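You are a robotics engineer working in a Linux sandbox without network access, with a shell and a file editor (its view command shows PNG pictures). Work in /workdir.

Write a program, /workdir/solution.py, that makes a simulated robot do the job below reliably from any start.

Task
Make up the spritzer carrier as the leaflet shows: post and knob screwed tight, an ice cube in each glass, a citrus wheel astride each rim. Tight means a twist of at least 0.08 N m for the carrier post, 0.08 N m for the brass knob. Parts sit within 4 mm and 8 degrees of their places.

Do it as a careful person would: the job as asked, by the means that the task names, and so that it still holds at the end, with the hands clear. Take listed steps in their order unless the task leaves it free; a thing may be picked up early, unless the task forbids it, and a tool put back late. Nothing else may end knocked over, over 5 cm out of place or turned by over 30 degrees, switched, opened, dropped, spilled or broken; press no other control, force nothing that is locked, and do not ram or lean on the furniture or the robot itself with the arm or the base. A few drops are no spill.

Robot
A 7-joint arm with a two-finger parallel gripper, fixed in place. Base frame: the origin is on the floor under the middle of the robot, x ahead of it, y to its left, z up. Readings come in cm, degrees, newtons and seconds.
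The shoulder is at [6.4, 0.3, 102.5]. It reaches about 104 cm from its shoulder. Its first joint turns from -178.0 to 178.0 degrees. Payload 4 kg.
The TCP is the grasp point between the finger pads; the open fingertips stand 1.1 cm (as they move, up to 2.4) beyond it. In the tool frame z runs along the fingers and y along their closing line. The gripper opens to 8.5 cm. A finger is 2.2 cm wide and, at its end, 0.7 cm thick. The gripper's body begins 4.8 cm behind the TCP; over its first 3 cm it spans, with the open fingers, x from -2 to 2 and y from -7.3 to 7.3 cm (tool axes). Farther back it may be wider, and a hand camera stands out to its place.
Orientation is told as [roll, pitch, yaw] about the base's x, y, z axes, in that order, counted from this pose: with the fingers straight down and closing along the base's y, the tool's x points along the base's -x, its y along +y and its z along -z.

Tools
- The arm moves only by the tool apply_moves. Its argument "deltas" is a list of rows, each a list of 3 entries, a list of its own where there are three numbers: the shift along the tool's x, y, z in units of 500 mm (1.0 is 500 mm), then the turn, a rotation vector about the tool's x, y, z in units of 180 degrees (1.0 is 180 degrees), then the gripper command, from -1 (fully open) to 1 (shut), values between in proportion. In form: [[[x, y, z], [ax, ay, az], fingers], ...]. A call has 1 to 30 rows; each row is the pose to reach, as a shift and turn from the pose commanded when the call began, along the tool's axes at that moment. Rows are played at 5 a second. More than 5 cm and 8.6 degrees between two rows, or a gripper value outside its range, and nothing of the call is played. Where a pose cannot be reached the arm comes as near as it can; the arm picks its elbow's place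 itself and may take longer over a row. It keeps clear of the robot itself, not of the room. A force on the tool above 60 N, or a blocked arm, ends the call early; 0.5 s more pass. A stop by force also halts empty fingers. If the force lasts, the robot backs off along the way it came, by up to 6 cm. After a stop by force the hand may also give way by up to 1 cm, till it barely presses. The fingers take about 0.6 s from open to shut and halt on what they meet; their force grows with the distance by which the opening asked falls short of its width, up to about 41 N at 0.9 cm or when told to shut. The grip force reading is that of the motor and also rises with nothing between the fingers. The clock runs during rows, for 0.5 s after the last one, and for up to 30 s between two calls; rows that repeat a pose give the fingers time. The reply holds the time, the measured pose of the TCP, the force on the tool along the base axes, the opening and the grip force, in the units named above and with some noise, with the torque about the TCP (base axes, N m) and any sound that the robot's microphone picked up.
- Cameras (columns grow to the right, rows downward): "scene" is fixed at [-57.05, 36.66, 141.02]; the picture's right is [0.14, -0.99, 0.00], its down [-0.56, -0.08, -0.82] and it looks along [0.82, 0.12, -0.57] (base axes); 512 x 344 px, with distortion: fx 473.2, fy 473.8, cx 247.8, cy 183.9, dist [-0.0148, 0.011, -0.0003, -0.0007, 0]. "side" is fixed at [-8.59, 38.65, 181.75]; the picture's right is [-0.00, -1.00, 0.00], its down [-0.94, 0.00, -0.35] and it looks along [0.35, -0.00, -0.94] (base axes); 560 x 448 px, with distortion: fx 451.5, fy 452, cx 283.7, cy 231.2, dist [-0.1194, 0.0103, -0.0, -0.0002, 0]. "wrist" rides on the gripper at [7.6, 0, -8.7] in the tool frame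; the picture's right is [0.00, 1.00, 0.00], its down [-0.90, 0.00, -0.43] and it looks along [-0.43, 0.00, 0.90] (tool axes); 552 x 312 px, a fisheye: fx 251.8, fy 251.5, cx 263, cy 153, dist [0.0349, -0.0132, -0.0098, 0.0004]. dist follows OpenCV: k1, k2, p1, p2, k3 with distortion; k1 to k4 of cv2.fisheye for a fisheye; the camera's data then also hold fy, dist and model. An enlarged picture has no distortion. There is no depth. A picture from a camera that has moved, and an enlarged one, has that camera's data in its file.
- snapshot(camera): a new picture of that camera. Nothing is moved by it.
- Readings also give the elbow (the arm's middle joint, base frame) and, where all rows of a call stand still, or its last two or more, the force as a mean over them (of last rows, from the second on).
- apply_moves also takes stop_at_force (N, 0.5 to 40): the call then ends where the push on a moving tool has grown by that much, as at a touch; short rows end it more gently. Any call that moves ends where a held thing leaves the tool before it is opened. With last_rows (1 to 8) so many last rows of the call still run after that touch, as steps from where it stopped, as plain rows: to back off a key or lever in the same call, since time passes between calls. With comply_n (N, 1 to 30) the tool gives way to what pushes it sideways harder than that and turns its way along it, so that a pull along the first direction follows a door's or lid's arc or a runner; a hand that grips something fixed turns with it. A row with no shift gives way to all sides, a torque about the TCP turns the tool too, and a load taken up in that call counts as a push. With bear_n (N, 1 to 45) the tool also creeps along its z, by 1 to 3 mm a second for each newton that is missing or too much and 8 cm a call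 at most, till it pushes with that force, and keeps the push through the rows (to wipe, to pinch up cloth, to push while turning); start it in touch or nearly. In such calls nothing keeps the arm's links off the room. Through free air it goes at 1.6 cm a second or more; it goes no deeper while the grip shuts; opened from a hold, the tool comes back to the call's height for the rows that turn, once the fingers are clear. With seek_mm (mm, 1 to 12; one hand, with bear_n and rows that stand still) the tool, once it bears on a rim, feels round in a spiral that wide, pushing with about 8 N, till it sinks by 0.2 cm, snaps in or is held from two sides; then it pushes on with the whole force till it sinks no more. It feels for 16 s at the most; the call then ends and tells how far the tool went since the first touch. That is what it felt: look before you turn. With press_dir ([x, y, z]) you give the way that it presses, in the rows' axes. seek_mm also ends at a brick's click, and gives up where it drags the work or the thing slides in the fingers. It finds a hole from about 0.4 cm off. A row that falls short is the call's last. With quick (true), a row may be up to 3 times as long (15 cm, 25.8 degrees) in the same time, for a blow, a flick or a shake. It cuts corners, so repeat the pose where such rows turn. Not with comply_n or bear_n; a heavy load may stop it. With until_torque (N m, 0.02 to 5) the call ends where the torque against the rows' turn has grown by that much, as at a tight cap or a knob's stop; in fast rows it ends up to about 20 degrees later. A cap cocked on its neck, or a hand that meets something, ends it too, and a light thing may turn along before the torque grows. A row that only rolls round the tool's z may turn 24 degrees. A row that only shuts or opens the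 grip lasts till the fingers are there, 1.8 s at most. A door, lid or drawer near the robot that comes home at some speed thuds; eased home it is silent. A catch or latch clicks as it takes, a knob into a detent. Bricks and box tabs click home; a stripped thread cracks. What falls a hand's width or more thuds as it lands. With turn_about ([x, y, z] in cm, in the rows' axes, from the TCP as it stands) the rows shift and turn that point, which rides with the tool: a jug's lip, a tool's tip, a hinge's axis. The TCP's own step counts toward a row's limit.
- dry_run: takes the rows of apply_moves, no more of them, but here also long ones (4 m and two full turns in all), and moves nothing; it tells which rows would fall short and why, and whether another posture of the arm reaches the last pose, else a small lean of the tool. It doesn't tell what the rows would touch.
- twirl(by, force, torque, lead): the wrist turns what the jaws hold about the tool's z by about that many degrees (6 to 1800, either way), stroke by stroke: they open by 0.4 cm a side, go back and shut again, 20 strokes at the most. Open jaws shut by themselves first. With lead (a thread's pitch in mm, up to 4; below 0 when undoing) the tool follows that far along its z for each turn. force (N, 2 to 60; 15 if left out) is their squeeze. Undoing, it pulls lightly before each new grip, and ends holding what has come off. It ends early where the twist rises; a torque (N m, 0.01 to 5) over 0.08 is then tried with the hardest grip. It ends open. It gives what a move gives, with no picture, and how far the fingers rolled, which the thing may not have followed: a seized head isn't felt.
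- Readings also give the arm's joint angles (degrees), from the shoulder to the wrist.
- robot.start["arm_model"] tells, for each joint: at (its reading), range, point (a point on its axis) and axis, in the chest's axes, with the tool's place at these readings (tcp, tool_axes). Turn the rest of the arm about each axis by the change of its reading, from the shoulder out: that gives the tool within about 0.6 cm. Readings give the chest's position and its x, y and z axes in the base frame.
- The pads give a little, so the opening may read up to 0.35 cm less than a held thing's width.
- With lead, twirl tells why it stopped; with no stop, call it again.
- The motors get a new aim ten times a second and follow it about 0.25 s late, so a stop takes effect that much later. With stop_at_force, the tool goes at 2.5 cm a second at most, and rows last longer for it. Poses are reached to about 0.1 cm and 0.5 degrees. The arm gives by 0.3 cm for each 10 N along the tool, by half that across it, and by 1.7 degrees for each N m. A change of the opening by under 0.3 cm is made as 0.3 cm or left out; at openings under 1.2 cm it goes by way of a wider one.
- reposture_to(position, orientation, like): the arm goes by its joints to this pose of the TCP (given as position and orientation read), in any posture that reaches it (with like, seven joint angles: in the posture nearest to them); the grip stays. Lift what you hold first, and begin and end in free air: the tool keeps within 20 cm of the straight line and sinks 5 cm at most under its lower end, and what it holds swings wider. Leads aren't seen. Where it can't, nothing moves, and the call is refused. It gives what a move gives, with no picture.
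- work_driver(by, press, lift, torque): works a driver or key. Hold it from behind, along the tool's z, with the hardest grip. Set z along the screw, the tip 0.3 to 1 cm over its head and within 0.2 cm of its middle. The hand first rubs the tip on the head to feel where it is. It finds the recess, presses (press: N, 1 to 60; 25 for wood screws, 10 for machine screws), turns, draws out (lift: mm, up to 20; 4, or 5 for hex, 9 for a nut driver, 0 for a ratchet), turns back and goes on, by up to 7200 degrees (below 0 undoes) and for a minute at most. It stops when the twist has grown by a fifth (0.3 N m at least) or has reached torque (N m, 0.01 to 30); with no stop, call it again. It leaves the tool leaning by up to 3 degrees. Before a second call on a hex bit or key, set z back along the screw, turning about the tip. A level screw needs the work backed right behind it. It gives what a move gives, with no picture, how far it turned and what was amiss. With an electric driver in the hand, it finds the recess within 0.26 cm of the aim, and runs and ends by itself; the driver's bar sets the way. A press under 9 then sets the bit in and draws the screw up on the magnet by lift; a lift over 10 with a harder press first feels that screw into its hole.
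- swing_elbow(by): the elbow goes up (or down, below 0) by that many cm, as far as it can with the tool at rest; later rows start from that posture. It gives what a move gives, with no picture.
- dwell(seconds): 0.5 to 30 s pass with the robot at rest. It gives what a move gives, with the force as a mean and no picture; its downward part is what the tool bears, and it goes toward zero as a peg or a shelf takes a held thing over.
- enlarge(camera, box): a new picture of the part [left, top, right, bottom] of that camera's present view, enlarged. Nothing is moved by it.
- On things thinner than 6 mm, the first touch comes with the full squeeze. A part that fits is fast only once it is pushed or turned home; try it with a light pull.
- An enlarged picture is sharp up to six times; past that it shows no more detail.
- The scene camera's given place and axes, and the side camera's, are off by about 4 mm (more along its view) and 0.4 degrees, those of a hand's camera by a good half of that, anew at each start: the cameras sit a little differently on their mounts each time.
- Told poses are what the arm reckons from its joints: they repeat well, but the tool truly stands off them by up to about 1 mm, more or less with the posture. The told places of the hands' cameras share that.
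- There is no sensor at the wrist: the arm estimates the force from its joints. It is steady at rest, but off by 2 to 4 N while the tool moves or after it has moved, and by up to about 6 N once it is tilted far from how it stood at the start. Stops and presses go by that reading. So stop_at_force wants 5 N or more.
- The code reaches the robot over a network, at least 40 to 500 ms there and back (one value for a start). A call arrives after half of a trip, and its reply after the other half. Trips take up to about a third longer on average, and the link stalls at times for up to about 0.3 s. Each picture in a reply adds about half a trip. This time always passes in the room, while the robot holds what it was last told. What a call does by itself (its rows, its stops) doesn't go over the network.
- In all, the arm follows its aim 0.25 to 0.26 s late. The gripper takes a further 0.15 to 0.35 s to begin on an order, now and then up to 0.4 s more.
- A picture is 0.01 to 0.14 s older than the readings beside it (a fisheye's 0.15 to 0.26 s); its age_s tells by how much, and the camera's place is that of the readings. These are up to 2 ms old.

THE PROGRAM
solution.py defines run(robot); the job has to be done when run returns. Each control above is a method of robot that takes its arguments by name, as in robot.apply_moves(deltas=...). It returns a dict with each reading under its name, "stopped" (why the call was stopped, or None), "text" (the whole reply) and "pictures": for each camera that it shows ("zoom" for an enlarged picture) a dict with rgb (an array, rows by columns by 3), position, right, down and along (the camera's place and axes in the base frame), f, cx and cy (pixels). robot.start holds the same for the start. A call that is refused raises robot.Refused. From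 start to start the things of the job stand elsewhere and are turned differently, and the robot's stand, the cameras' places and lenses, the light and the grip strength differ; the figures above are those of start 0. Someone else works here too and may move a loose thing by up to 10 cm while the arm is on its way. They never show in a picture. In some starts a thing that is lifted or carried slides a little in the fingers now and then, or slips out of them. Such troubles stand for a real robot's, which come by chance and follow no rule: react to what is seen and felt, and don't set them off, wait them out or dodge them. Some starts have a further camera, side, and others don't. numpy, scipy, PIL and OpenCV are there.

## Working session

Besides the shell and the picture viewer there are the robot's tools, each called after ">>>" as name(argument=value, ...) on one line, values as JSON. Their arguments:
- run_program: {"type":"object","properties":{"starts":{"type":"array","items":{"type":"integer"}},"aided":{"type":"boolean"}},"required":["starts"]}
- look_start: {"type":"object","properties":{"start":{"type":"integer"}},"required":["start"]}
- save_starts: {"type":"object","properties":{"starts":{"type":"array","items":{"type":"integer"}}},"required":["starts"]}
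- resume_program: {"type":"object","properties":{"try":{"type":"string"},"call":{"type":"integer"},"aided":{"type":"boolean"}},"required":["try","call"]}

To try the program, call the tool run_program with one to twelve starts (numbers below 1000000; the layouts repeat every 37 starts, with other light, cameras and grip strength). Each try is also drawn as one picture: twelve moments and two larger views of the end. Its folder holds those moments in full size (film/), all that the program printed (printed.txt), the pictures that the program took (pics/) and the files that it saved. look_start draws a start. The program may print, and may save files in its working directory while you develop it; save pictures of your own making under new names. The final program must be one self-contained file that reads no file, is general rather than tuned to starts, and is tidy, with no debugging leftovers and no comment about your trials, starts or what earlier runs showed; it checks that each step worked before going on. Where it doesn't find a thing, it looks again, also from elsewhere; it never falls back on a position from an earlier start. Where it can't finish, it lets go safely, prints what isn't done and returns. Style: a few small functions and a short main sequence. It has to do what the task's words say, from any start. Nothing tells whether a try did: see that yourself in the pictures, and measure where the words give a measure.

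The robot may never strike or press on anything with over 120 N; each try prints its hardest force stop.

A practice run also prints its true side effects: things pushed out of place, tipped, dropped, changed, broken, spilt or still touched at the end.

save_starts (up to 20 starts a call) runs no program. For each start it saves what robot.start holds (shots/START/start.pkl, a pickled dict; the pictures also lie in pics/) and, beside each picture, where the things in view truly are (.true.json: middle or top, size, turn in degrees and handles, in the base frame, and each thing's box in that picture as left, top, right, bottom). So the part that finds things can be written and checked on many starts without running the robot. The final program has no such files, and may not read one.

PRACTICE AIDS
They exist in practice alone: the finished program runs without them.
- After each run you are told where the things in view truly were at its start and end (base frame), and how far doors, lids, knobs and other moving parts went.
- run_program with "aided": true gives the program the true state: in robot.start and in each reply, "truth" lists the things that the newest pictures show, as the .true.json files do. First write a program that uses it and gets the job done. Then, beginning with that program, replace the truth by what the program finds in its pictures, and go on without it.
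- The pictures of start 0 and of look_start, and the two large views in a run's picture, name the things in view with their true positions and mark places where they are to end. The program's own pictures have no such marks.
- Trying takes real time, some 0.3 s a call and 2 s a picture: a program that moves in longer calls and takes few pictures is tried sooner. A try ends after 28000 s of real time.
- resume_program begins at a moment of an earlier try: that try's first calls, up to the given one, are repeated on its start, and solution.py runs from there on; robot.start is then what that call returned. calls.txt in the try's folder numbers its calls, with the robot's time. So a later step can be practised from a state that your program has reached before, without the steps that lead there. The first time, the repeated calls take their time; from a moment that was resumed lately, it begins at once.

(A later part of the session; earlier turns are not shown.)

```bash
cd /workdir && cat src/f_scene.py
```

```text
# ---------------------------------------------------------------- what is where

class Thing:
    def __init__(self, kind, pose, look=None):
        self.kind, self.pose, self.look, self.flavour = kind, pose, look, None

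    @property
    def parts(self):
        return [apply(self.pose, part) for part in SHAPES[self.kind]]

    @property
    def points(self):
        return np.vstack(self.parts)

    @property
    def middle(self):
        return self.points.mean(axis=0)

    @property
    def surround(self):
        """Points round the thing that a picture of it should take in."""
        return np.vstack([self.points, self.middle + rings((np.ptp(self.points[:, :2], axis=0).max() / 2 + 2.5, 0))])

    def is_still_there(self, views, within):
        """Fit the pose to new views; tells whether the thing is seen, and within that distance of where it was."""
        before = self.middle
        pivot = shift(*before) @ turn("z", bearing((self.pose @ inv(self.look.rest))[:, 0]))
        self.pose, share = fit(self.look.outlines, views, self.pose, self.look.play, max(self.look.blur, 0.6), pivot)
        return share > FAIR and norm(self.middle - before) < within


class Place:
    """Where the leaflet puts a thing, in the carrier's frame, and from over which pocket it is seen.
    It is filled once the thing is there, and done once that is tight or sits true."""

    def __init__(self, kind, offset, pocket=0, flavour=None):
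        self.kind, self.offset, self.pocket, self.flavour = kind, offset, pocket, flavour
        self.name = f"{flavour or ''} {kind}".strip()
        self.filled, self.done, self.seen, self.corrections = False, False, None, 0


def leaflet_places():
    """Limes go on one diagonal and lemons on the other, each pointing to its corner of the carrier."""
    places = [Place("post", shift(z=DECK)), Place("knob", shift(z=DECK + POST_HEIGHT))]
    for k, pocket in enumerate(POCKETS):
        glass = shift(*pocket, POCKET_FLOOR)
        astride = turn("z", bearing(pocket)) @ shift(RIM_RADIUS, 0, GLASS_HEIGHT - WHEEL_SLOT)
        places += [Place("glass", glass, k), Place("cube", glass @ shift(z=GLASS_FLOOR), k),
                   Place("wheel", glass @ astride, k, ("lime", "lemon")[k % 2])]
    return places


STUDS = {"post": rings((0.36, DECK), (0.36, DECK + CARRIER_STUD)),
         "knob": rings((0.36, DECK + POST_HEIGHT), (0.36, DECK + POST_HEIGHT + POST_STUD))}
PLAY_IN_PLACE = {"post": (0.05, 0.05, 0.5, 0, 0, 0), "knob": (0.05, 0.05, 0.5, 0, 0, 0),
                 "glass": (0.3, 0.3, 0.1, 0, 0, 0), "cube": (0.5, 0.5, 0, 0, 0, 15), "wheel": (0.3, 0.3, 0.1, 0, 0, 5)}
SUPPORTS = {"cube": "dish", "wheel": "rack"}
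SURVEY = [(0, 37, 4), (-30, 40, 2), (-30, 62, 20), (-8, 62, 20), (14, 62, 20), (36, 62, 20), (30, 40, 2)]
WIDER_SURVEY = [(48, 52, 10), (24, 66, 25), (3, 52, 10), (-20, 66, 25), (-45, 52, 10), (-14, 34, 0), (14, 34, 0)]
SURVEY_HEIGHT = TABLE + 36
TRUE_ENOUGH = 0.27


class Scene:
    """Finds the things with the hand's camera and keeps track of them."""

    def __init__(self, arm):
        self.arm, self.cast, self.mount, self.first_sights = arm, None, None, {}
        self.carrier, self.leaflet, self.area, self.loose, self.supports = None, None, None, [], []
        self.places, self.begun = leaflet_places(), set()
        overview = arm.robot.start["pictures"]["scene"]
        position, along = np.array(overview["position"]), np.array(overview["along"])
        self.azimuth = bearing(position + along * (TABLE - position[2]) / along[2] - arm.shoulder)

    def ahead(self, distance, aside=0.0, height=TABLE):
        return np.r_[self.arm.shoulder[:2], height] + distance * heading(self.azimuth + aside)

    def target(self, place):
        return self.carrier.pose @ place.offset

    def seat(self, place):
        """The place of the glass that goes with this cube or wheel."""
        return next(other for other in self.places if (other.kind, other.pocket) == ("glass", place.pocket))

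    def undone(self):
        return [place for place in self.places if not place.done]

    def placed(self):
        return [Thing(place.kind, self.target(place)) for place in self.places if place.filled]

    def space(self, ignore=lambda thing: False):
        things = [self.carrier, self.leaflet] + self.supports + self.loose + self.placed()
        return Space(self.arm, [thing for thing in things if not ignore(thing)])

    def view(self, picture, screens=()):
        mount = np.eye(4) if self.mount is None else self.mount
        return View(picture, self.cast, mount, picture["fingers"] + list(screens))

    def look(self, points=None, screens=()):
        return self.view(self.arm.picture(points), screens)

    def tour(self, stations, points=None):
        """Pictures from above the table, each station as (turn aside, distance, lean)."""
        arm, pictures = self.arm, []
        for aside, distance, lean in stations:
            pose = shift(*self.ahead(distance, aside, SURVEY_HEIGHT)) @ hand(self.azimuth + aside, lean)
            if not pictures:
                if self.carrier:
                    with suppress(Trouble):
                        arm.travel(pose, self.space())
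                with suppress(arm.robot.Refused):
                    arm.reposture(pose)
            arm.follow(arm.between(arm.aim, pose))
            pictures.append(arm.picture(points))
        return pictures

    def survey(self):
        """Look over the whole table, and again from elsewhere if something is missing."""
        pictures, ready = [], False
        for stations in (SURVEY, WIDER_SURVEY):
            for station, picture in zip(stations, self.tour(stations)):
                pictures.append(dict(picture, earlier=self.first_sights.setdefault(station, picture["rgb"])))
            self.cast = colour_cast(pictures) if self.cast is None else self.cast
            ready = ready or self.find_carrier(pictures)
            if ready and self.find_parts(pictures):
                return
        if not ready:
            raise Trouble("the carrier or its leaflet was not found")

    def find_carrier(self, pictures):
        if self.mount is not None:
            self.track_carrier(pictures, radius=25)
            self.inspect(self.places)
            return True
        views = [self.view(picture) for picture in pictures]
        facing = LOOKS["leaflet"]._replace(yaws=self.azimuth - 90 + np.arange(-32, 33, 2))
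        found = (search(LOOKS["carrier"], views, self.ahead(52), 45, 3)[:1]
                 + search(facing, views, self.ahead(72), 28, 8)[:1])
        poses = [pose for pose, share in found if share > LIKELY]
        if len(poses) == 2:
            self.carrier, self.leaflet = map(Thing, ("carrier", "leaflet"), poses)
            self.calibrate(views)
        return self.mount is not None

    def track_carrier(self, pictures, screens=(), radius=3, slack=0.0):
        """Follow the carrier if it has shifted or turned by more than the slack, keeping its pockets' identity."""
        look, before = LOOKS["carrier"], self.carrier.pose

        def refit(pose):
            pose = closest_spin("carrier", pose, before)
            hidden = [apply(pose @ inv(before), part) for thing in self.placed() for part in thing.parts]
            return fit(look.outlines, [self.view(p, [*screens, *hidden]) for p in pictures], pose, FLAT, 0.8)

        found = [refit(before)]
        if found[0][1] < 0.7:
            rough = look._replace(outlines=look.outlines[:1], signs=look.signs[:1])
            views = [self.view(picture, screens) for picture in pictures]
            found += [refit(pose) for pose, _ in search(rough, views, before[:, 3], radius, 2)]
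        pose, share = best_first(found)[0]
        if share < (LIKELY if near(before, pose, 0.5, 2) else FAIR):
            raise Trouble("the carrier is no longer where it was")
        if not near(before, pose, slack, 4 * slack):
            self.carrier.pose = pose

    def picture_over(self, pocket):
        """A picture of the carrier with the camera straight above one of its pockets."""
        arm, spot = self.arm, apply(self.carrier.pose, np.r_[POCKETS[pocket], 33])
        ahead = bearing(spot - arm.shoulder)
        side = ahead + np.clip(wrap(bearing(spot - self.carrier.middle) - ahead), -135, 135)
        arm.gap = OPEN
        arm.travel(arm.lifted(shift(*spot) @ hand(side, 12) @ shift(*-arm.camera[:3, 3]), 0), self.space())
        return arm.picture(self.carrier.points)

    def pictures_over(self, pockets):
        ahead = bearing(self.carrier.middle - self.arm.shoulder) - bearing(self.carrier.pose[:, 0])
        return {k: self.picture_over(k) for k in sorted(pockets, key=lambda k: wrap(bearing(POCKETS[k]) - ahead))}

    def inspect(self, places):
        """See from above which of these places hold their things, as far as the job has come."""
        places = [place for place in places if place.kind in self.begun]
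        pictures = self.pictures_over({place.pocket for place in places})
        if pictures:
            self.track_carrier(pictures.values())
        for place in places:
            self.judge(place, self.view(pictures[place.pocket]))

    def judge(self, place, view):
        """Note whether the place is filled, and whether the thing sits well within 4 mm and 8 degrees of it."""
        target, outlines = self.target(place), OUTLINES[place.kind]
        if place.kind == "post":
            outlines = [Outline(SHAPES["post"][-1:], "yellow", 0.6)]
        starts = [shift(z=0.4 * (place.kind in STUDS))]
        if place.kind == "cube":
            ice = find_ice(view, target)
            starts = [] if ice is None else [ice @ turn("z", yaw) for yaw in (0, 30, -30)]
        fits = [fit(outlines, [view], target @ start, PLAY_IN_PLACE[place.kind], 0.7) for start in starts]
        pose, share = best_first(fits + [(target, 0.0)])[0]
        place.seen = closest_spin(place.kind, pose, target)
        if place.kind in STUDS:
            place.filled = place.done or share > LIKELY
        else:
            leeway = min(TRUE_ENOUGH + 0.015 * place.corrections, 0.34)
            place.filled = bool(fits) if place.kind == "cube" else share > SURE
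            place.done = place.filled and (place.done or share > SURE and near(place.seen, target, leeway, 5.5))

    def calibrate(self, views):
        """Look at the carrier from four sides, to fit both its pose and the camera's true mount."""
        close = [self.view(picture) for picture in self.pictures_over(range(4)).values()]
        self.carrier.pose, _ = fit(OUTLINES["carrier"], close + views, self.carrier.pose, FLAT + (0.25,) * 6, 0.8)
        self.mount = close[0].mount
        grid = apply(self.carrier.pose, level_grid((0, 0), 9, DECK, 0.2))
        along_y, along_x = np.gradient(ndimage.gaussian_filter(seen_from_above(close, "light", grid)[0], 2))
        if np.median(abs(along_x)) > np.median(abs(along_y)):
            self.carrier.pose = self.carrier.pose @ turn("z", 90)

    def missing(self, kind):
        return (sum(place.kind == kind and not place.filled for place in self.places)
                - sum(thing.kind == kind for thing in self.loose))

    def find_parts(self, pictures):
        """Find the things that are still to be placed; tells whether all of them were seen."""
        views, kinds = [self.view(picture) for picture in pictures], ("post", "cube", "wheel", "knob", "glass")
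        self.loose = [thing for thing in self.loose if thing.is_still_there(views, 0.4)
                      and all(norm(thing.middle - other.middle) > 1.5 for other in self.placed())]
        if not self.begun:
            for kind in kinds:
                for thing, share in self.candidates(kind, [LOOKS[kind]], views):
                    if self.missing(kind) > 0 and share > FAIR and self.is_free(thing):
                        self.adopt(thing, views)
            self.area = np.vstack([self.carrier.points, self.leaflet.points[:4], *(t.middle for t in self.loose)])
        for kind in ("post", "wheel", "knob", "glass", "cube"):
            if self.missing(kind) > 0:
                self.find_strays(kind, pictures)
        return all(self.missing(kind) <= 0 for kind in kinds)

    def candidates(self, kind, looks, views, centre=None, radius=56):
        """What looks like a thing of this kind near the centre, or else anywhere between robot and leaflet."""
        aside = bearing(self.leaflet.pose[:3, 3] - self.arm.shoulder) - self.azimuth
        centre, count = (self.ahead(54, aside), 20) if centre is None else (centre, 2)
        return best_first((Thing(kind, pose, look), share) for look in looks
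                          for pose, share in search(look, views, centre, radius, count))

    def is_free(self, thing):
        """Whether no known thing takes up this one's room; the carrier's deck may bear it."""
        on_deck = thing.points[:, 2].min() > TABLE + DECK - 0.6
        over_deck = abs(apply(inv(self.carrier.pose), thing.middle)[:2]).max() < 9.8
        others = Space(self.arm, [self.leaflet] + self.loose + self.placed()).points
        return on_deck == over_deck and norm((others - thing.middle)[:, :2], axis=1).min() > 1.2

    def adopt(self, thing, views):
        """Note a thing that was found, and the rack or dish under it."""
        if thing.kind in SUPPORTS and thing.look is LOOKS[thing.kind]:
            self.supports.append(Thing(SUPPORTS[thing.kind], thing.pose))
        elif thing.kind == "wheel":
            thing.pose = find_slot(views, thing.pose)
        elif thing.kind == "glass" and thing.pose[2, 2] < 0.5:
            thing.pose = find_foot(views, thing.pose)
        if thing.kind == "wheel":
            flesh = apply(thing.pose, [[(-1.0, 0, 1.0), (0, 0, 1.5), (1.0, 0, 1.0)]])
            thing.flavour = "lime" if seen_from_above(views, "red", flesh)[0].mean() < -0.12 else "lemon"
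        self.loose.append(thing)

    def find_strays(self, kind, pictures):
        """Seek things that were moved or have fallen, and make sure of each in close pictures from all sides."""
        looks = [LOOKS[kind]] * (kind in SUPPORTS) + ON_TABLE[kind]
        on_deck = [look._replace(rest=raised(look.rest, DECK), height=look.height + DECK) for look in ON_TABLE[kind]]
        known = [self.leaflet] + self.supports + self.loose + self.placed()
        screens = [part for thing in known if thing.kind != SUPPORTS.get(kind) for part in thing.parts]
        found = (self.candidates(kind, looks, [self.view(p, screens + self.carrier.parts) for p in pictures])
                 + self.candidates(kind, on_deck, [self.view(p, screens) for p in pictures], self.carrier.middle, 12))
        found = (thing for thing, share in best_first(found)
                 if share > 0.2 and outside(self.area, thing.middle) < 15 and self.is_free(thing))
        for rough in islice(found, 4):
            views = [self.view(picture, screens) for picture in self.tour(SURVEY, rough.surround)]
            for thing, share in self.candidates(kind, looks + on_deck, views, rough.middle, 2.5)[:1]:
                if share > SURE and self.is_free(thing):
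                    self.adopt(thing, views)
            if self.missing(kind) <= 0:
                return

    def sight(self, thing):
        """Measure a loose thing anew from where the hand is."""
        if not thing.is_still_there([self.look(thing.surround)], 0.8):
            raise Trouble(f"the {thing.kind} is no longer where it was")


def closest_spin(kind, pose, like):
    """The pose, turned about the thing's axis without making a difference, that is closest to another."""
    spin = bearing((inv(pose) @ like)[:, 0])
    return pose @ turn("z", spin if SYMMETRY[kind] < 90 else round(spin / SYMMETRY[kind]) * SYMMETRY[kind])
```

```bash
cd /workdir && cat src/g_job.py
```

```text
# ---------------------------------------------------------------- the job

# A full squeeze would dent the ice, and inside a glass the fingers have little room to open.
ICE_GRIP, ICE_RELEASE = 2.38, 3.0
# How far above its place a thing first meets it, how low it is brought, and below what height it is seated.
Entry = namedtuple("Entry", "meets lowest seated")
ENTRY = {"post": Entry(CARRIER_STUD, 0.1, 0.72), "knob": Entry(POST_STUD, 0.5, 1.3),
         "glass": Entry(DECK - POCKET_FLOOR, -0.2, 0.6), "cube": Entry(GLASS_HEIGHT - GLASS_FLOOR, 5.25, 6.1),
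         "wheel": Entry(3.1, 0.05, 0.6)}
PATIENCE = 6


class Job:
    def __init__(self, robot):
        self.arm = Arm(robot)
        self.scene = Scene(self.arm)
        self.held, self.grasp, self.in_hand = None, None, None
        self.ice_tilt = 10.5

    # -- choosing

    def goal(self, place):
        """The pose in which the thing is let go."""
        return raised(self.scene.target(place), ENTRY["cube"].lowest * (place.kind == "cube"))

    def space_for(self, thing, place):
        """The obstacles to a thing's move: all but the thing, what it rests on and the glass that takes it."""
        support = thing.look is LOOKS[thing.kind] and SUPPORTS.get(thing.kind)
        goal = self.goal(place)[:2, 3]
        return self.scene.space(lambda other: other is thing or other.kind == support or (
            thing.kind in SUPPORTS and other.kind == "glass" and norm(other.pose[:2, 3] - goal) < 4))

    def plan(self, thing, source, place):
        return plan_move(self.space_for(thing, place), thing.kind, source, self.goal(place), self.scene.area)

    def choose(self, place):
        """The loose thing that is easiest to bring to the place, and the plan for it."""
        things = [thing for thing in self.scene.loose if (thing.kind, thing.flavour) == (place.kind, place.flavour)]
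        if not things:
            raise Trouble(f"no {place.name} was found")
        best = None, NO_PLAN
        for thing in sorted(things, key=lambda thing: abs(norm(thing.middle - self.arm.shoulder) - 55)):
            best = min(best, (thing, self.plan(thing, thing.pose, place)), key=lambda item: item[1].cost)
            if best[1].cost < 0.5:
                break
        return best if best[0] else self.make_room(things[0], place)

    def make_room(self, wanted, place):
        """A plan that shifts a thing which is hard to get at, or else one of its neighbours."""
        def suits(spot):
            if thing is wanted:
                return self.plan(wanted, spot, place).grasp
            return norm(spot[:3, 3] - wanted.middle) > 20

        for thing in sorted(self.scene.loose, key=lambda thing: norm(thing.middle - wanted.middle)):
            if norm(thing.middle - wanted.middle) < 18 and any(thing.look is look for look in ON_TABLE[thing.kind]):
                space = self.scene.space(lambda other: other is thing)
                plan = plan_shift(space, thing.kind, thing.pose, self.scene.area, thing.look.rest, suits)
                if plan.grasp:
                    return thing, plan
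        raise Trouble(f"the {place.name} is out of reach")

    # -- taking

    def close_on(self, thing, plan):
        arm, grasp = self.arm, plan.grasp
        thing.pose, arm.gap = plan.source, OPEN
        arm.travel(arm.lifted(thing.pose @ grasp.tool @ shift(z=-STAND_OFF), 0), self.scene.space())
        self.scene.sight(thing)
        arm.gap = grasp.loose
        arm.move(arm.lifted(thing.pose @ grasp.tool @ shift(z=-STAND_OFF + 1.5), 0))
        if arm.feel(thing.pose @ grasp.tool) > 0.4:
            raise Trouble(f"something is in the way of the {thing.kind}")
        self.held, self.grasp, self.in_hand = thing, grasp, inv(arm.at) @ thing.pose
        self.in_hand[1, 3] = 0
        try:
            arm.pinch(ICE_GRIP if thing.kind == "cube" else 0)
            self.check_grip()
        except Trouble:
            self.let_go()
            raise
        self.scene.loose = [other for other in self.scene.loose if other is not thing]
        arm.load = apply(self.in_hand, SKINS[thing.kind])

    def take(self, thing, plan):
        if not plan.grasp:
            raise Trouble(f"the {thing.kind} is out of reach")
        self.close_on(thing, plan)
        self.lift()

    def lift(self):
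        self.arm.follow([self.arm.lifted(self.arm.aim, h) for h in np.arange(0.5, 5, 0.75)])
        self.check_grip()

    def holding(self):
        return self.held and self.arm.reply["finger_gap"] > 0.4 and self.arm.reply["grasp_force"] > 1.0

    def check_grip(self):
        if not (self.holding() and -0.45 < self.arm.reply["finger_gap"] - self.grasp.width < 0.3):
            raise Trouble(f"the {self.held.kind} is not in the fingers")

    def measure_held(self, view):
        """See how the thing lies in the fingers now, as it may have slid down or tilted."""
        arm, kind = self.arm, self.held.kind
        pinch = apply(arm.at, [0, 0, finger_tip(self.grasp.width) - self.grasp.bite])
        pivot = shift(*pinch) @ turn("z", bearing(arm.at[:, 1]) - 90)
        spread = {"post": (0.12, 0.03, 0.5, 0.2, 1, 0.2), "glass": (0.1, 0.03, 0.5, 0.2, 1.5, 0.2)
                  }.get(kind, (0.06, 0.03, 0.4, 0.2, 0.5, 0.2))
        pose, share = None, 0.0
        for sunk in (0, 0.6, 1.2, 1.8):
            found = fit(OUTLINES[kind], [view], raised(arm.at @ self.in_hand, -sunk), spread, 0.6, pivot)
            if found[1] > share + 0.1:
                pose, share = found
        if share < LIKELY:
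            raise Trouble(f"the {kind} has slid in the fingers")
        self.in_hand = inv(arm.at) @ pose
        arm.load = apply(self.in_hand, SKINS[kind])

    # -- putting down

    def tool_for(self, pose):
        return pose @ inv(self.in_hand)

    def held_parts(self):
        return [apply(self.arm.at @ self.in_hand, part) for part in SHAPES[self.held.kind]]

    def let_go(self, gap=None):
        self.arm.grip(gap or self.grasp.loose)
        self.held, self.arm.load = None, None

    def withdraw(self):
        self.arm.play([self.arm.lifted(self.arm.aim, h) for h in (0.5, 1.5, 3, 5, 7, 9, 9)])

    def set_aside(self, pose):
        """Put the held thing down, by feel alone if its lie in the fingers cannot be seen."""
        arm, thing = self.arm, self.held
        arm.travel(arm.lifted(self.tool_for(pose), 4), self.scene.space())
        with suppress(Trouble):
            self.measure_held(self.look_at_held())
        arm.feel(self.tool_for(raised(pose, -0.15)), 0.3)
        self.let_go()
        thing.pose = pose
        self.scene.loose.append(thing)
        self.withdraw()

    def look_at_held(self):
        return self.scene.look(np.vstack(self.held_parts()))

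    def line_up(self, place, spin):
        """Bring the held thing just over its place, by what the camera sees of both."""
        arm, scene, kind = self.arm, self.scene, place.kind

        def over(height):
            return self.tool_for(raised(scene.target(place) @ spin, ENTRY[kind].meets + height))

        arm.travel(over(3.5), scene.space())
        self.check_grip()
        scene.track_carrier([arm.picture(scene.carrier.points)], self.held_parts(), slack=0.5)
        if kind in STUDS:
            view = scene.look(np.vstack(self.held_parts() + [apply(scene.carrier.pose, STUDS[kind])]))
            self.measure_held(view)
            stud = Outline([STUDS[kind]], "yellow", 0.6)
            pose, share = fit([stud], [view], scene.carrier.pose, (0.1, 0.1, 0, 0, 0, 0), 0.3)
            if share > LIKELY:
                scene.carrier.pose = pose
        else:
            self.measure_held(self.look_at_held())
        arm.move(over(0.6), 1.0)

    def lower(self, place, spin):
        """Lower the held thing till it rests, feeling for the way in if need be; tells whether it is seated."""
        target, entry = self.scene.target(place) @ spin, ENTRY[place.kind]

        def seated():
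            return (self.arm.at @ self.in_hand)[2, 3] - target[2, 3] < entry.seated

        self.arm.feel(self.tool_for(raised(target, entry.lowest)), 0.2)
        if place.kind in ("post", "glass") and not seated():
            self.arm.seek()
        return seated()

    def put(self, place, spin):
        """Put the held thing into its place; the knob is turned a little, till its thread has taken."""
        arm, kind = self.arm, place.kind
        if kind == "knob":
            spin = inv(self.scene.target(place)) @ self.wound_up(self.scene.target(place))
        for _ in range(3):
            self.line_up(place, spin)
            if self.lower(place, spin):
                break
        else:
            raise Trouble(f"the {kind} does not go into its place")
        if kind == "knob":
            arm.play([arm.aim @ turn("z", angle) for angle in (90, 180)], bear_n=5)
        self.let_go({"post": FROM_ABOVE["post"].loose, "cube": ICE_RELEASE}.get(kind))
        place.filled = True
        self.withdraw()

    # -- screwing

    def wound_up(self, pose):
        """The pose turned so that the wrist, holding the thing from above, has room for a long stroke."""
        return shift(*pose[:3, 3]) @ turn("z", bearing(pose[:3, 3] - self.arm.shoulder) + 80)

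    def screw(self, place):
        arm, grasp = self.arm, FROM_ABOVE[place.kind]
        tool = self.wound_up(raised(self.scene.target(place), ENTRY[place.kind].meets / 3)) @ grasp.tool
        arm.gap = grasp.loose
        arm.travel(raised(tool, 6), self.scene.space())
        if arm.feel(tool) > 0.4:
            raise Trouble(f"the {place.kind} does not stand on its stud")
        for _ in range(6):
            place.done = arm.twirl()
            if place.done:
                return self.withdraw()
            arm.follow(arm.between(arm.aim, self.wound_up(arm.at) @ hand(0)))
            arm.raise_elbow()
        raise Trouble(f"the {place.kind} does not get tight")

    # -- correcting

    def space_round(self, glass):
        return self.scene.space(lambda other: norm(other.pose[:2, 3] - glass[:2, 3]) < 4)

    def handle_glass(self, glass, grasps, motions):
        """Grip a placed glass so that the first possible of the motions can follow; returns that motion."""
        space = self.space_round(glass)
        for motion in motions:
            if (plan := plan_handling(space, glass, grasps, motion)).grasp:
                self.close_on(Thing("glass", glass, LOOKS["glass"]), plan)
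                return motion
        raise Trouble("the glass is out of reach")

    def turn_ice(self, place):
        """Turn the glass in its pocket, as far as there is room, till the cube is square with the carrier."""
        glass = self.scene.target(self.scene.seat(place))

        def turning(angle, tool):
            return [glass @ turn("z", share * angle) @ inv(glass) @ tool for share in (0.5, 1)]

        twist = -difference(glass, place.seen)[5]
        motion = self.handle_glass(glass, GRASPS["glass"][:4], [partial(turning, twist / parts) for parts in (1, 2, 3)])
        self.arm.follow(motion(self.arm.aim))
        self.let_go()
        self.withdraw()

    def jerking(self, tool, slide):
        """Poses from the tool's on that tilt the held glass almost till its ice slides that way, and jerk it."""
        hinge = shift(*tool[:3, 3]) @ turn("z", bearing(slide))
        steps = [(share, 0) for share in (0, 0.35, 0.65, 0.85, 0.95, 1, 1)]
        steps += [(1, 1.0), (1, 0), (1, 0)] * int(np.clip(round(norm(slide) / 0.2), 1, 3))
        steps += [(share, 0) for share in (0.8, 0.4, 0, 0)]
        return [hinge @ shift(jerk) @ turn("y", share * self.ice_tilt) @ inv(hinge) @ tool for share, jerk in steps]

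    def coax_ice(self, slide, yaw, space):
        """Jerk the held glass, a little at a time, till its ice is seen to lie in the middle."""
        arm, hover = self.arm, self.arm.aim
        for _ in range(20):
            arm.follow(self.jerking(hover, slide))
            view = self.look_at_held()
            self.measure_held(view)
            floor = arm.at @ self.in_hand @ shift(z=GLASS_FLOOR)
            if (ice := find_held_ice(view, floor, yaw)) is None:
                return
            before, slide, yaw = slide, (floor - ice)[:3, 3], bearing(ice[:, 0])
            moved = (before - slide) @ before / norm(before)
            self.ice_tilt = np.clip(self.ice_tilt + 3 * np.clip(0.1 - moved, -0.3, 0.1), 9, 13)
            if norm(slide) < 0.14 or space.cost(self.jerking(hover, slide), self.grasp.width) == np.inf:
                return

    def centre_ice(self, place):
        """Lift the glass and shake its ice to the middle: over its pocket, or else over a free spot of the table."""
        arm, scene, seat = self.arm, self.scene, self.scene.seat(place)
        glass, slide = scene.target(seat), (scene.target(place) - place.seen)[:3, 3]
        space = self.space_round(glass)

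        def shaking(spot, tool):
            return self.jerking(arm.lifted(shift(*(spot - glass)[:3, 3]) @ tool, 4.25), slide)

        spots = chain([glass], islice(free_spots(space, "glass", scene.area, shift(), (0,)), 4))
        motion = self.handle_glass(glass, LOOKING_IN, (partial(shaking, spot) for spot in spots))
        hover, spin = motion(arm.aim)[0], bearing((inv(glass) @ self.held.pose)[:, 0])
        self.lift()
        arm.travel(hover, scene.space())
        self.coax_ice(slide, bearing(place.seen[:, 0]), space)
        self.put(seat, turn("z", spin))

    def reseat(self, place):
        thing, place.filled = Thing(place.kind, place.seen, LOOKS[place.kind]), False
        thing.flavour = place.flavour
        self.carry(thing, self.plan(thing, thing.pose, place), place)

    def correct(self, place):
        """Put right a thing that does not sit true; ice may bounce as it lands in its glass."""
        place.corrections += 1
        off = difference(self.scene.target(place), place.seen)
        if place.kind != "cube":
            self.reseat(place)
        elif norm(off[:3]) < TRUE_ENOUGH:
            self.turn_ice(place)
        else:
            self.centre_ice(place)

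    # -- one step

    def carry(self, thing, plan, place):
        """Take the thing to its place, or to the spot on the way there that the plan names."""
        goal = self.goal(place)
        self.take(thing, plan)
        spin = inv(goal) @ plan.target
        if norm(spin[:3, 3]) < 0.01:
            self.put(place, spin)
        else:
            self.set_aside(plan.target)
            thing.look = min(ON_TABLE[thing.kind], key=lambda look: abs(look.rest[2, 2] - thing.pose[2, 2]))

    def bring(self, place):
        for _ in range(6):
            self.carry(*self.choose(place), place)
            if place.filled:
                return
        raise Trouble(f"the {place.name} could not be brought within reach")

    def check(self, place):
        self.scene.inspect([other for other in self.scene.places if other.pocket == place.pocket])
        if not place.filled:
            raise Trouble(f"the {place.name} is not in its place")

    def fill(self, place):
        self.scene.begun.add(place.kind)
        for _ in range(8):
            if not place.filled:
                self.bring(place)
            elif place.kind in STUDS:
                self.screw(place)
            else:
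                self.correct(place)
            self.check(place)
            if place.done:
                return
        raise Trouble(f"the {place.name} does not sit true")

    def next_place(self):
        """The leaflet's order; within a step the far side of the carrier comes first."""
        def rank(place):
            return list(ENTRY).index(place.kind), -norm(self.scene.target(place)[:3, 3] - self.arm.shoulder)

        return min(self.scene.undone(), key=rank)

    def recover(self):
        """Get clear after a trouble. What is still held goes back to where it came from, or else straight down."""
        arm, troubles = self.arm, (Trouble, self.arm.robot.Refused)
        with suppress(*troubles):
            self.withdraw()
        with suppress(*troubles):
            if self.holding():
                self.set_aside(self.held.pose)
        with suppress(*troubles):
            if self.holding():
                arm.feel(raised(arm.aim, TABLE - lowest(arm.aim, arm.gap, arm.load)))
                self.let_go()
                self.withdraw()
        with suppress(*troubles):
            self.held, arm.load = None, None
            arm.grip(OPEN)

    def stand_clear(self):
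        with suppress(Trouble, self.arm.robot.Refused):
            self.arm.play(self.arm.column(self.arm.aim, max(SURVEY_HEIGHT - self.arm.aim[2, 3], 0)))


def run(robot):
    job, setbacks = Job(robot), Counter()
    scene = job.scene
    while scene.undone() and setbacks[len(scene.undone())] < PATIENCE:
        try:
            scene.survey()
            while scene.undone():
                job.fill(job.next_place())
            scene.inspect(scene.places)
        except (Trouble, robot.Refused) as trouble:
            print(f"Looking again: {trouble}.")
            job.recover()
        setbacks[len(scene.undone())] += 1
    job.stand_clear()
    undone = ", ".join(place.name for place in scene.undone())
    print(f"Not done: {undone}." if undone else "The carrier is made up.")
```

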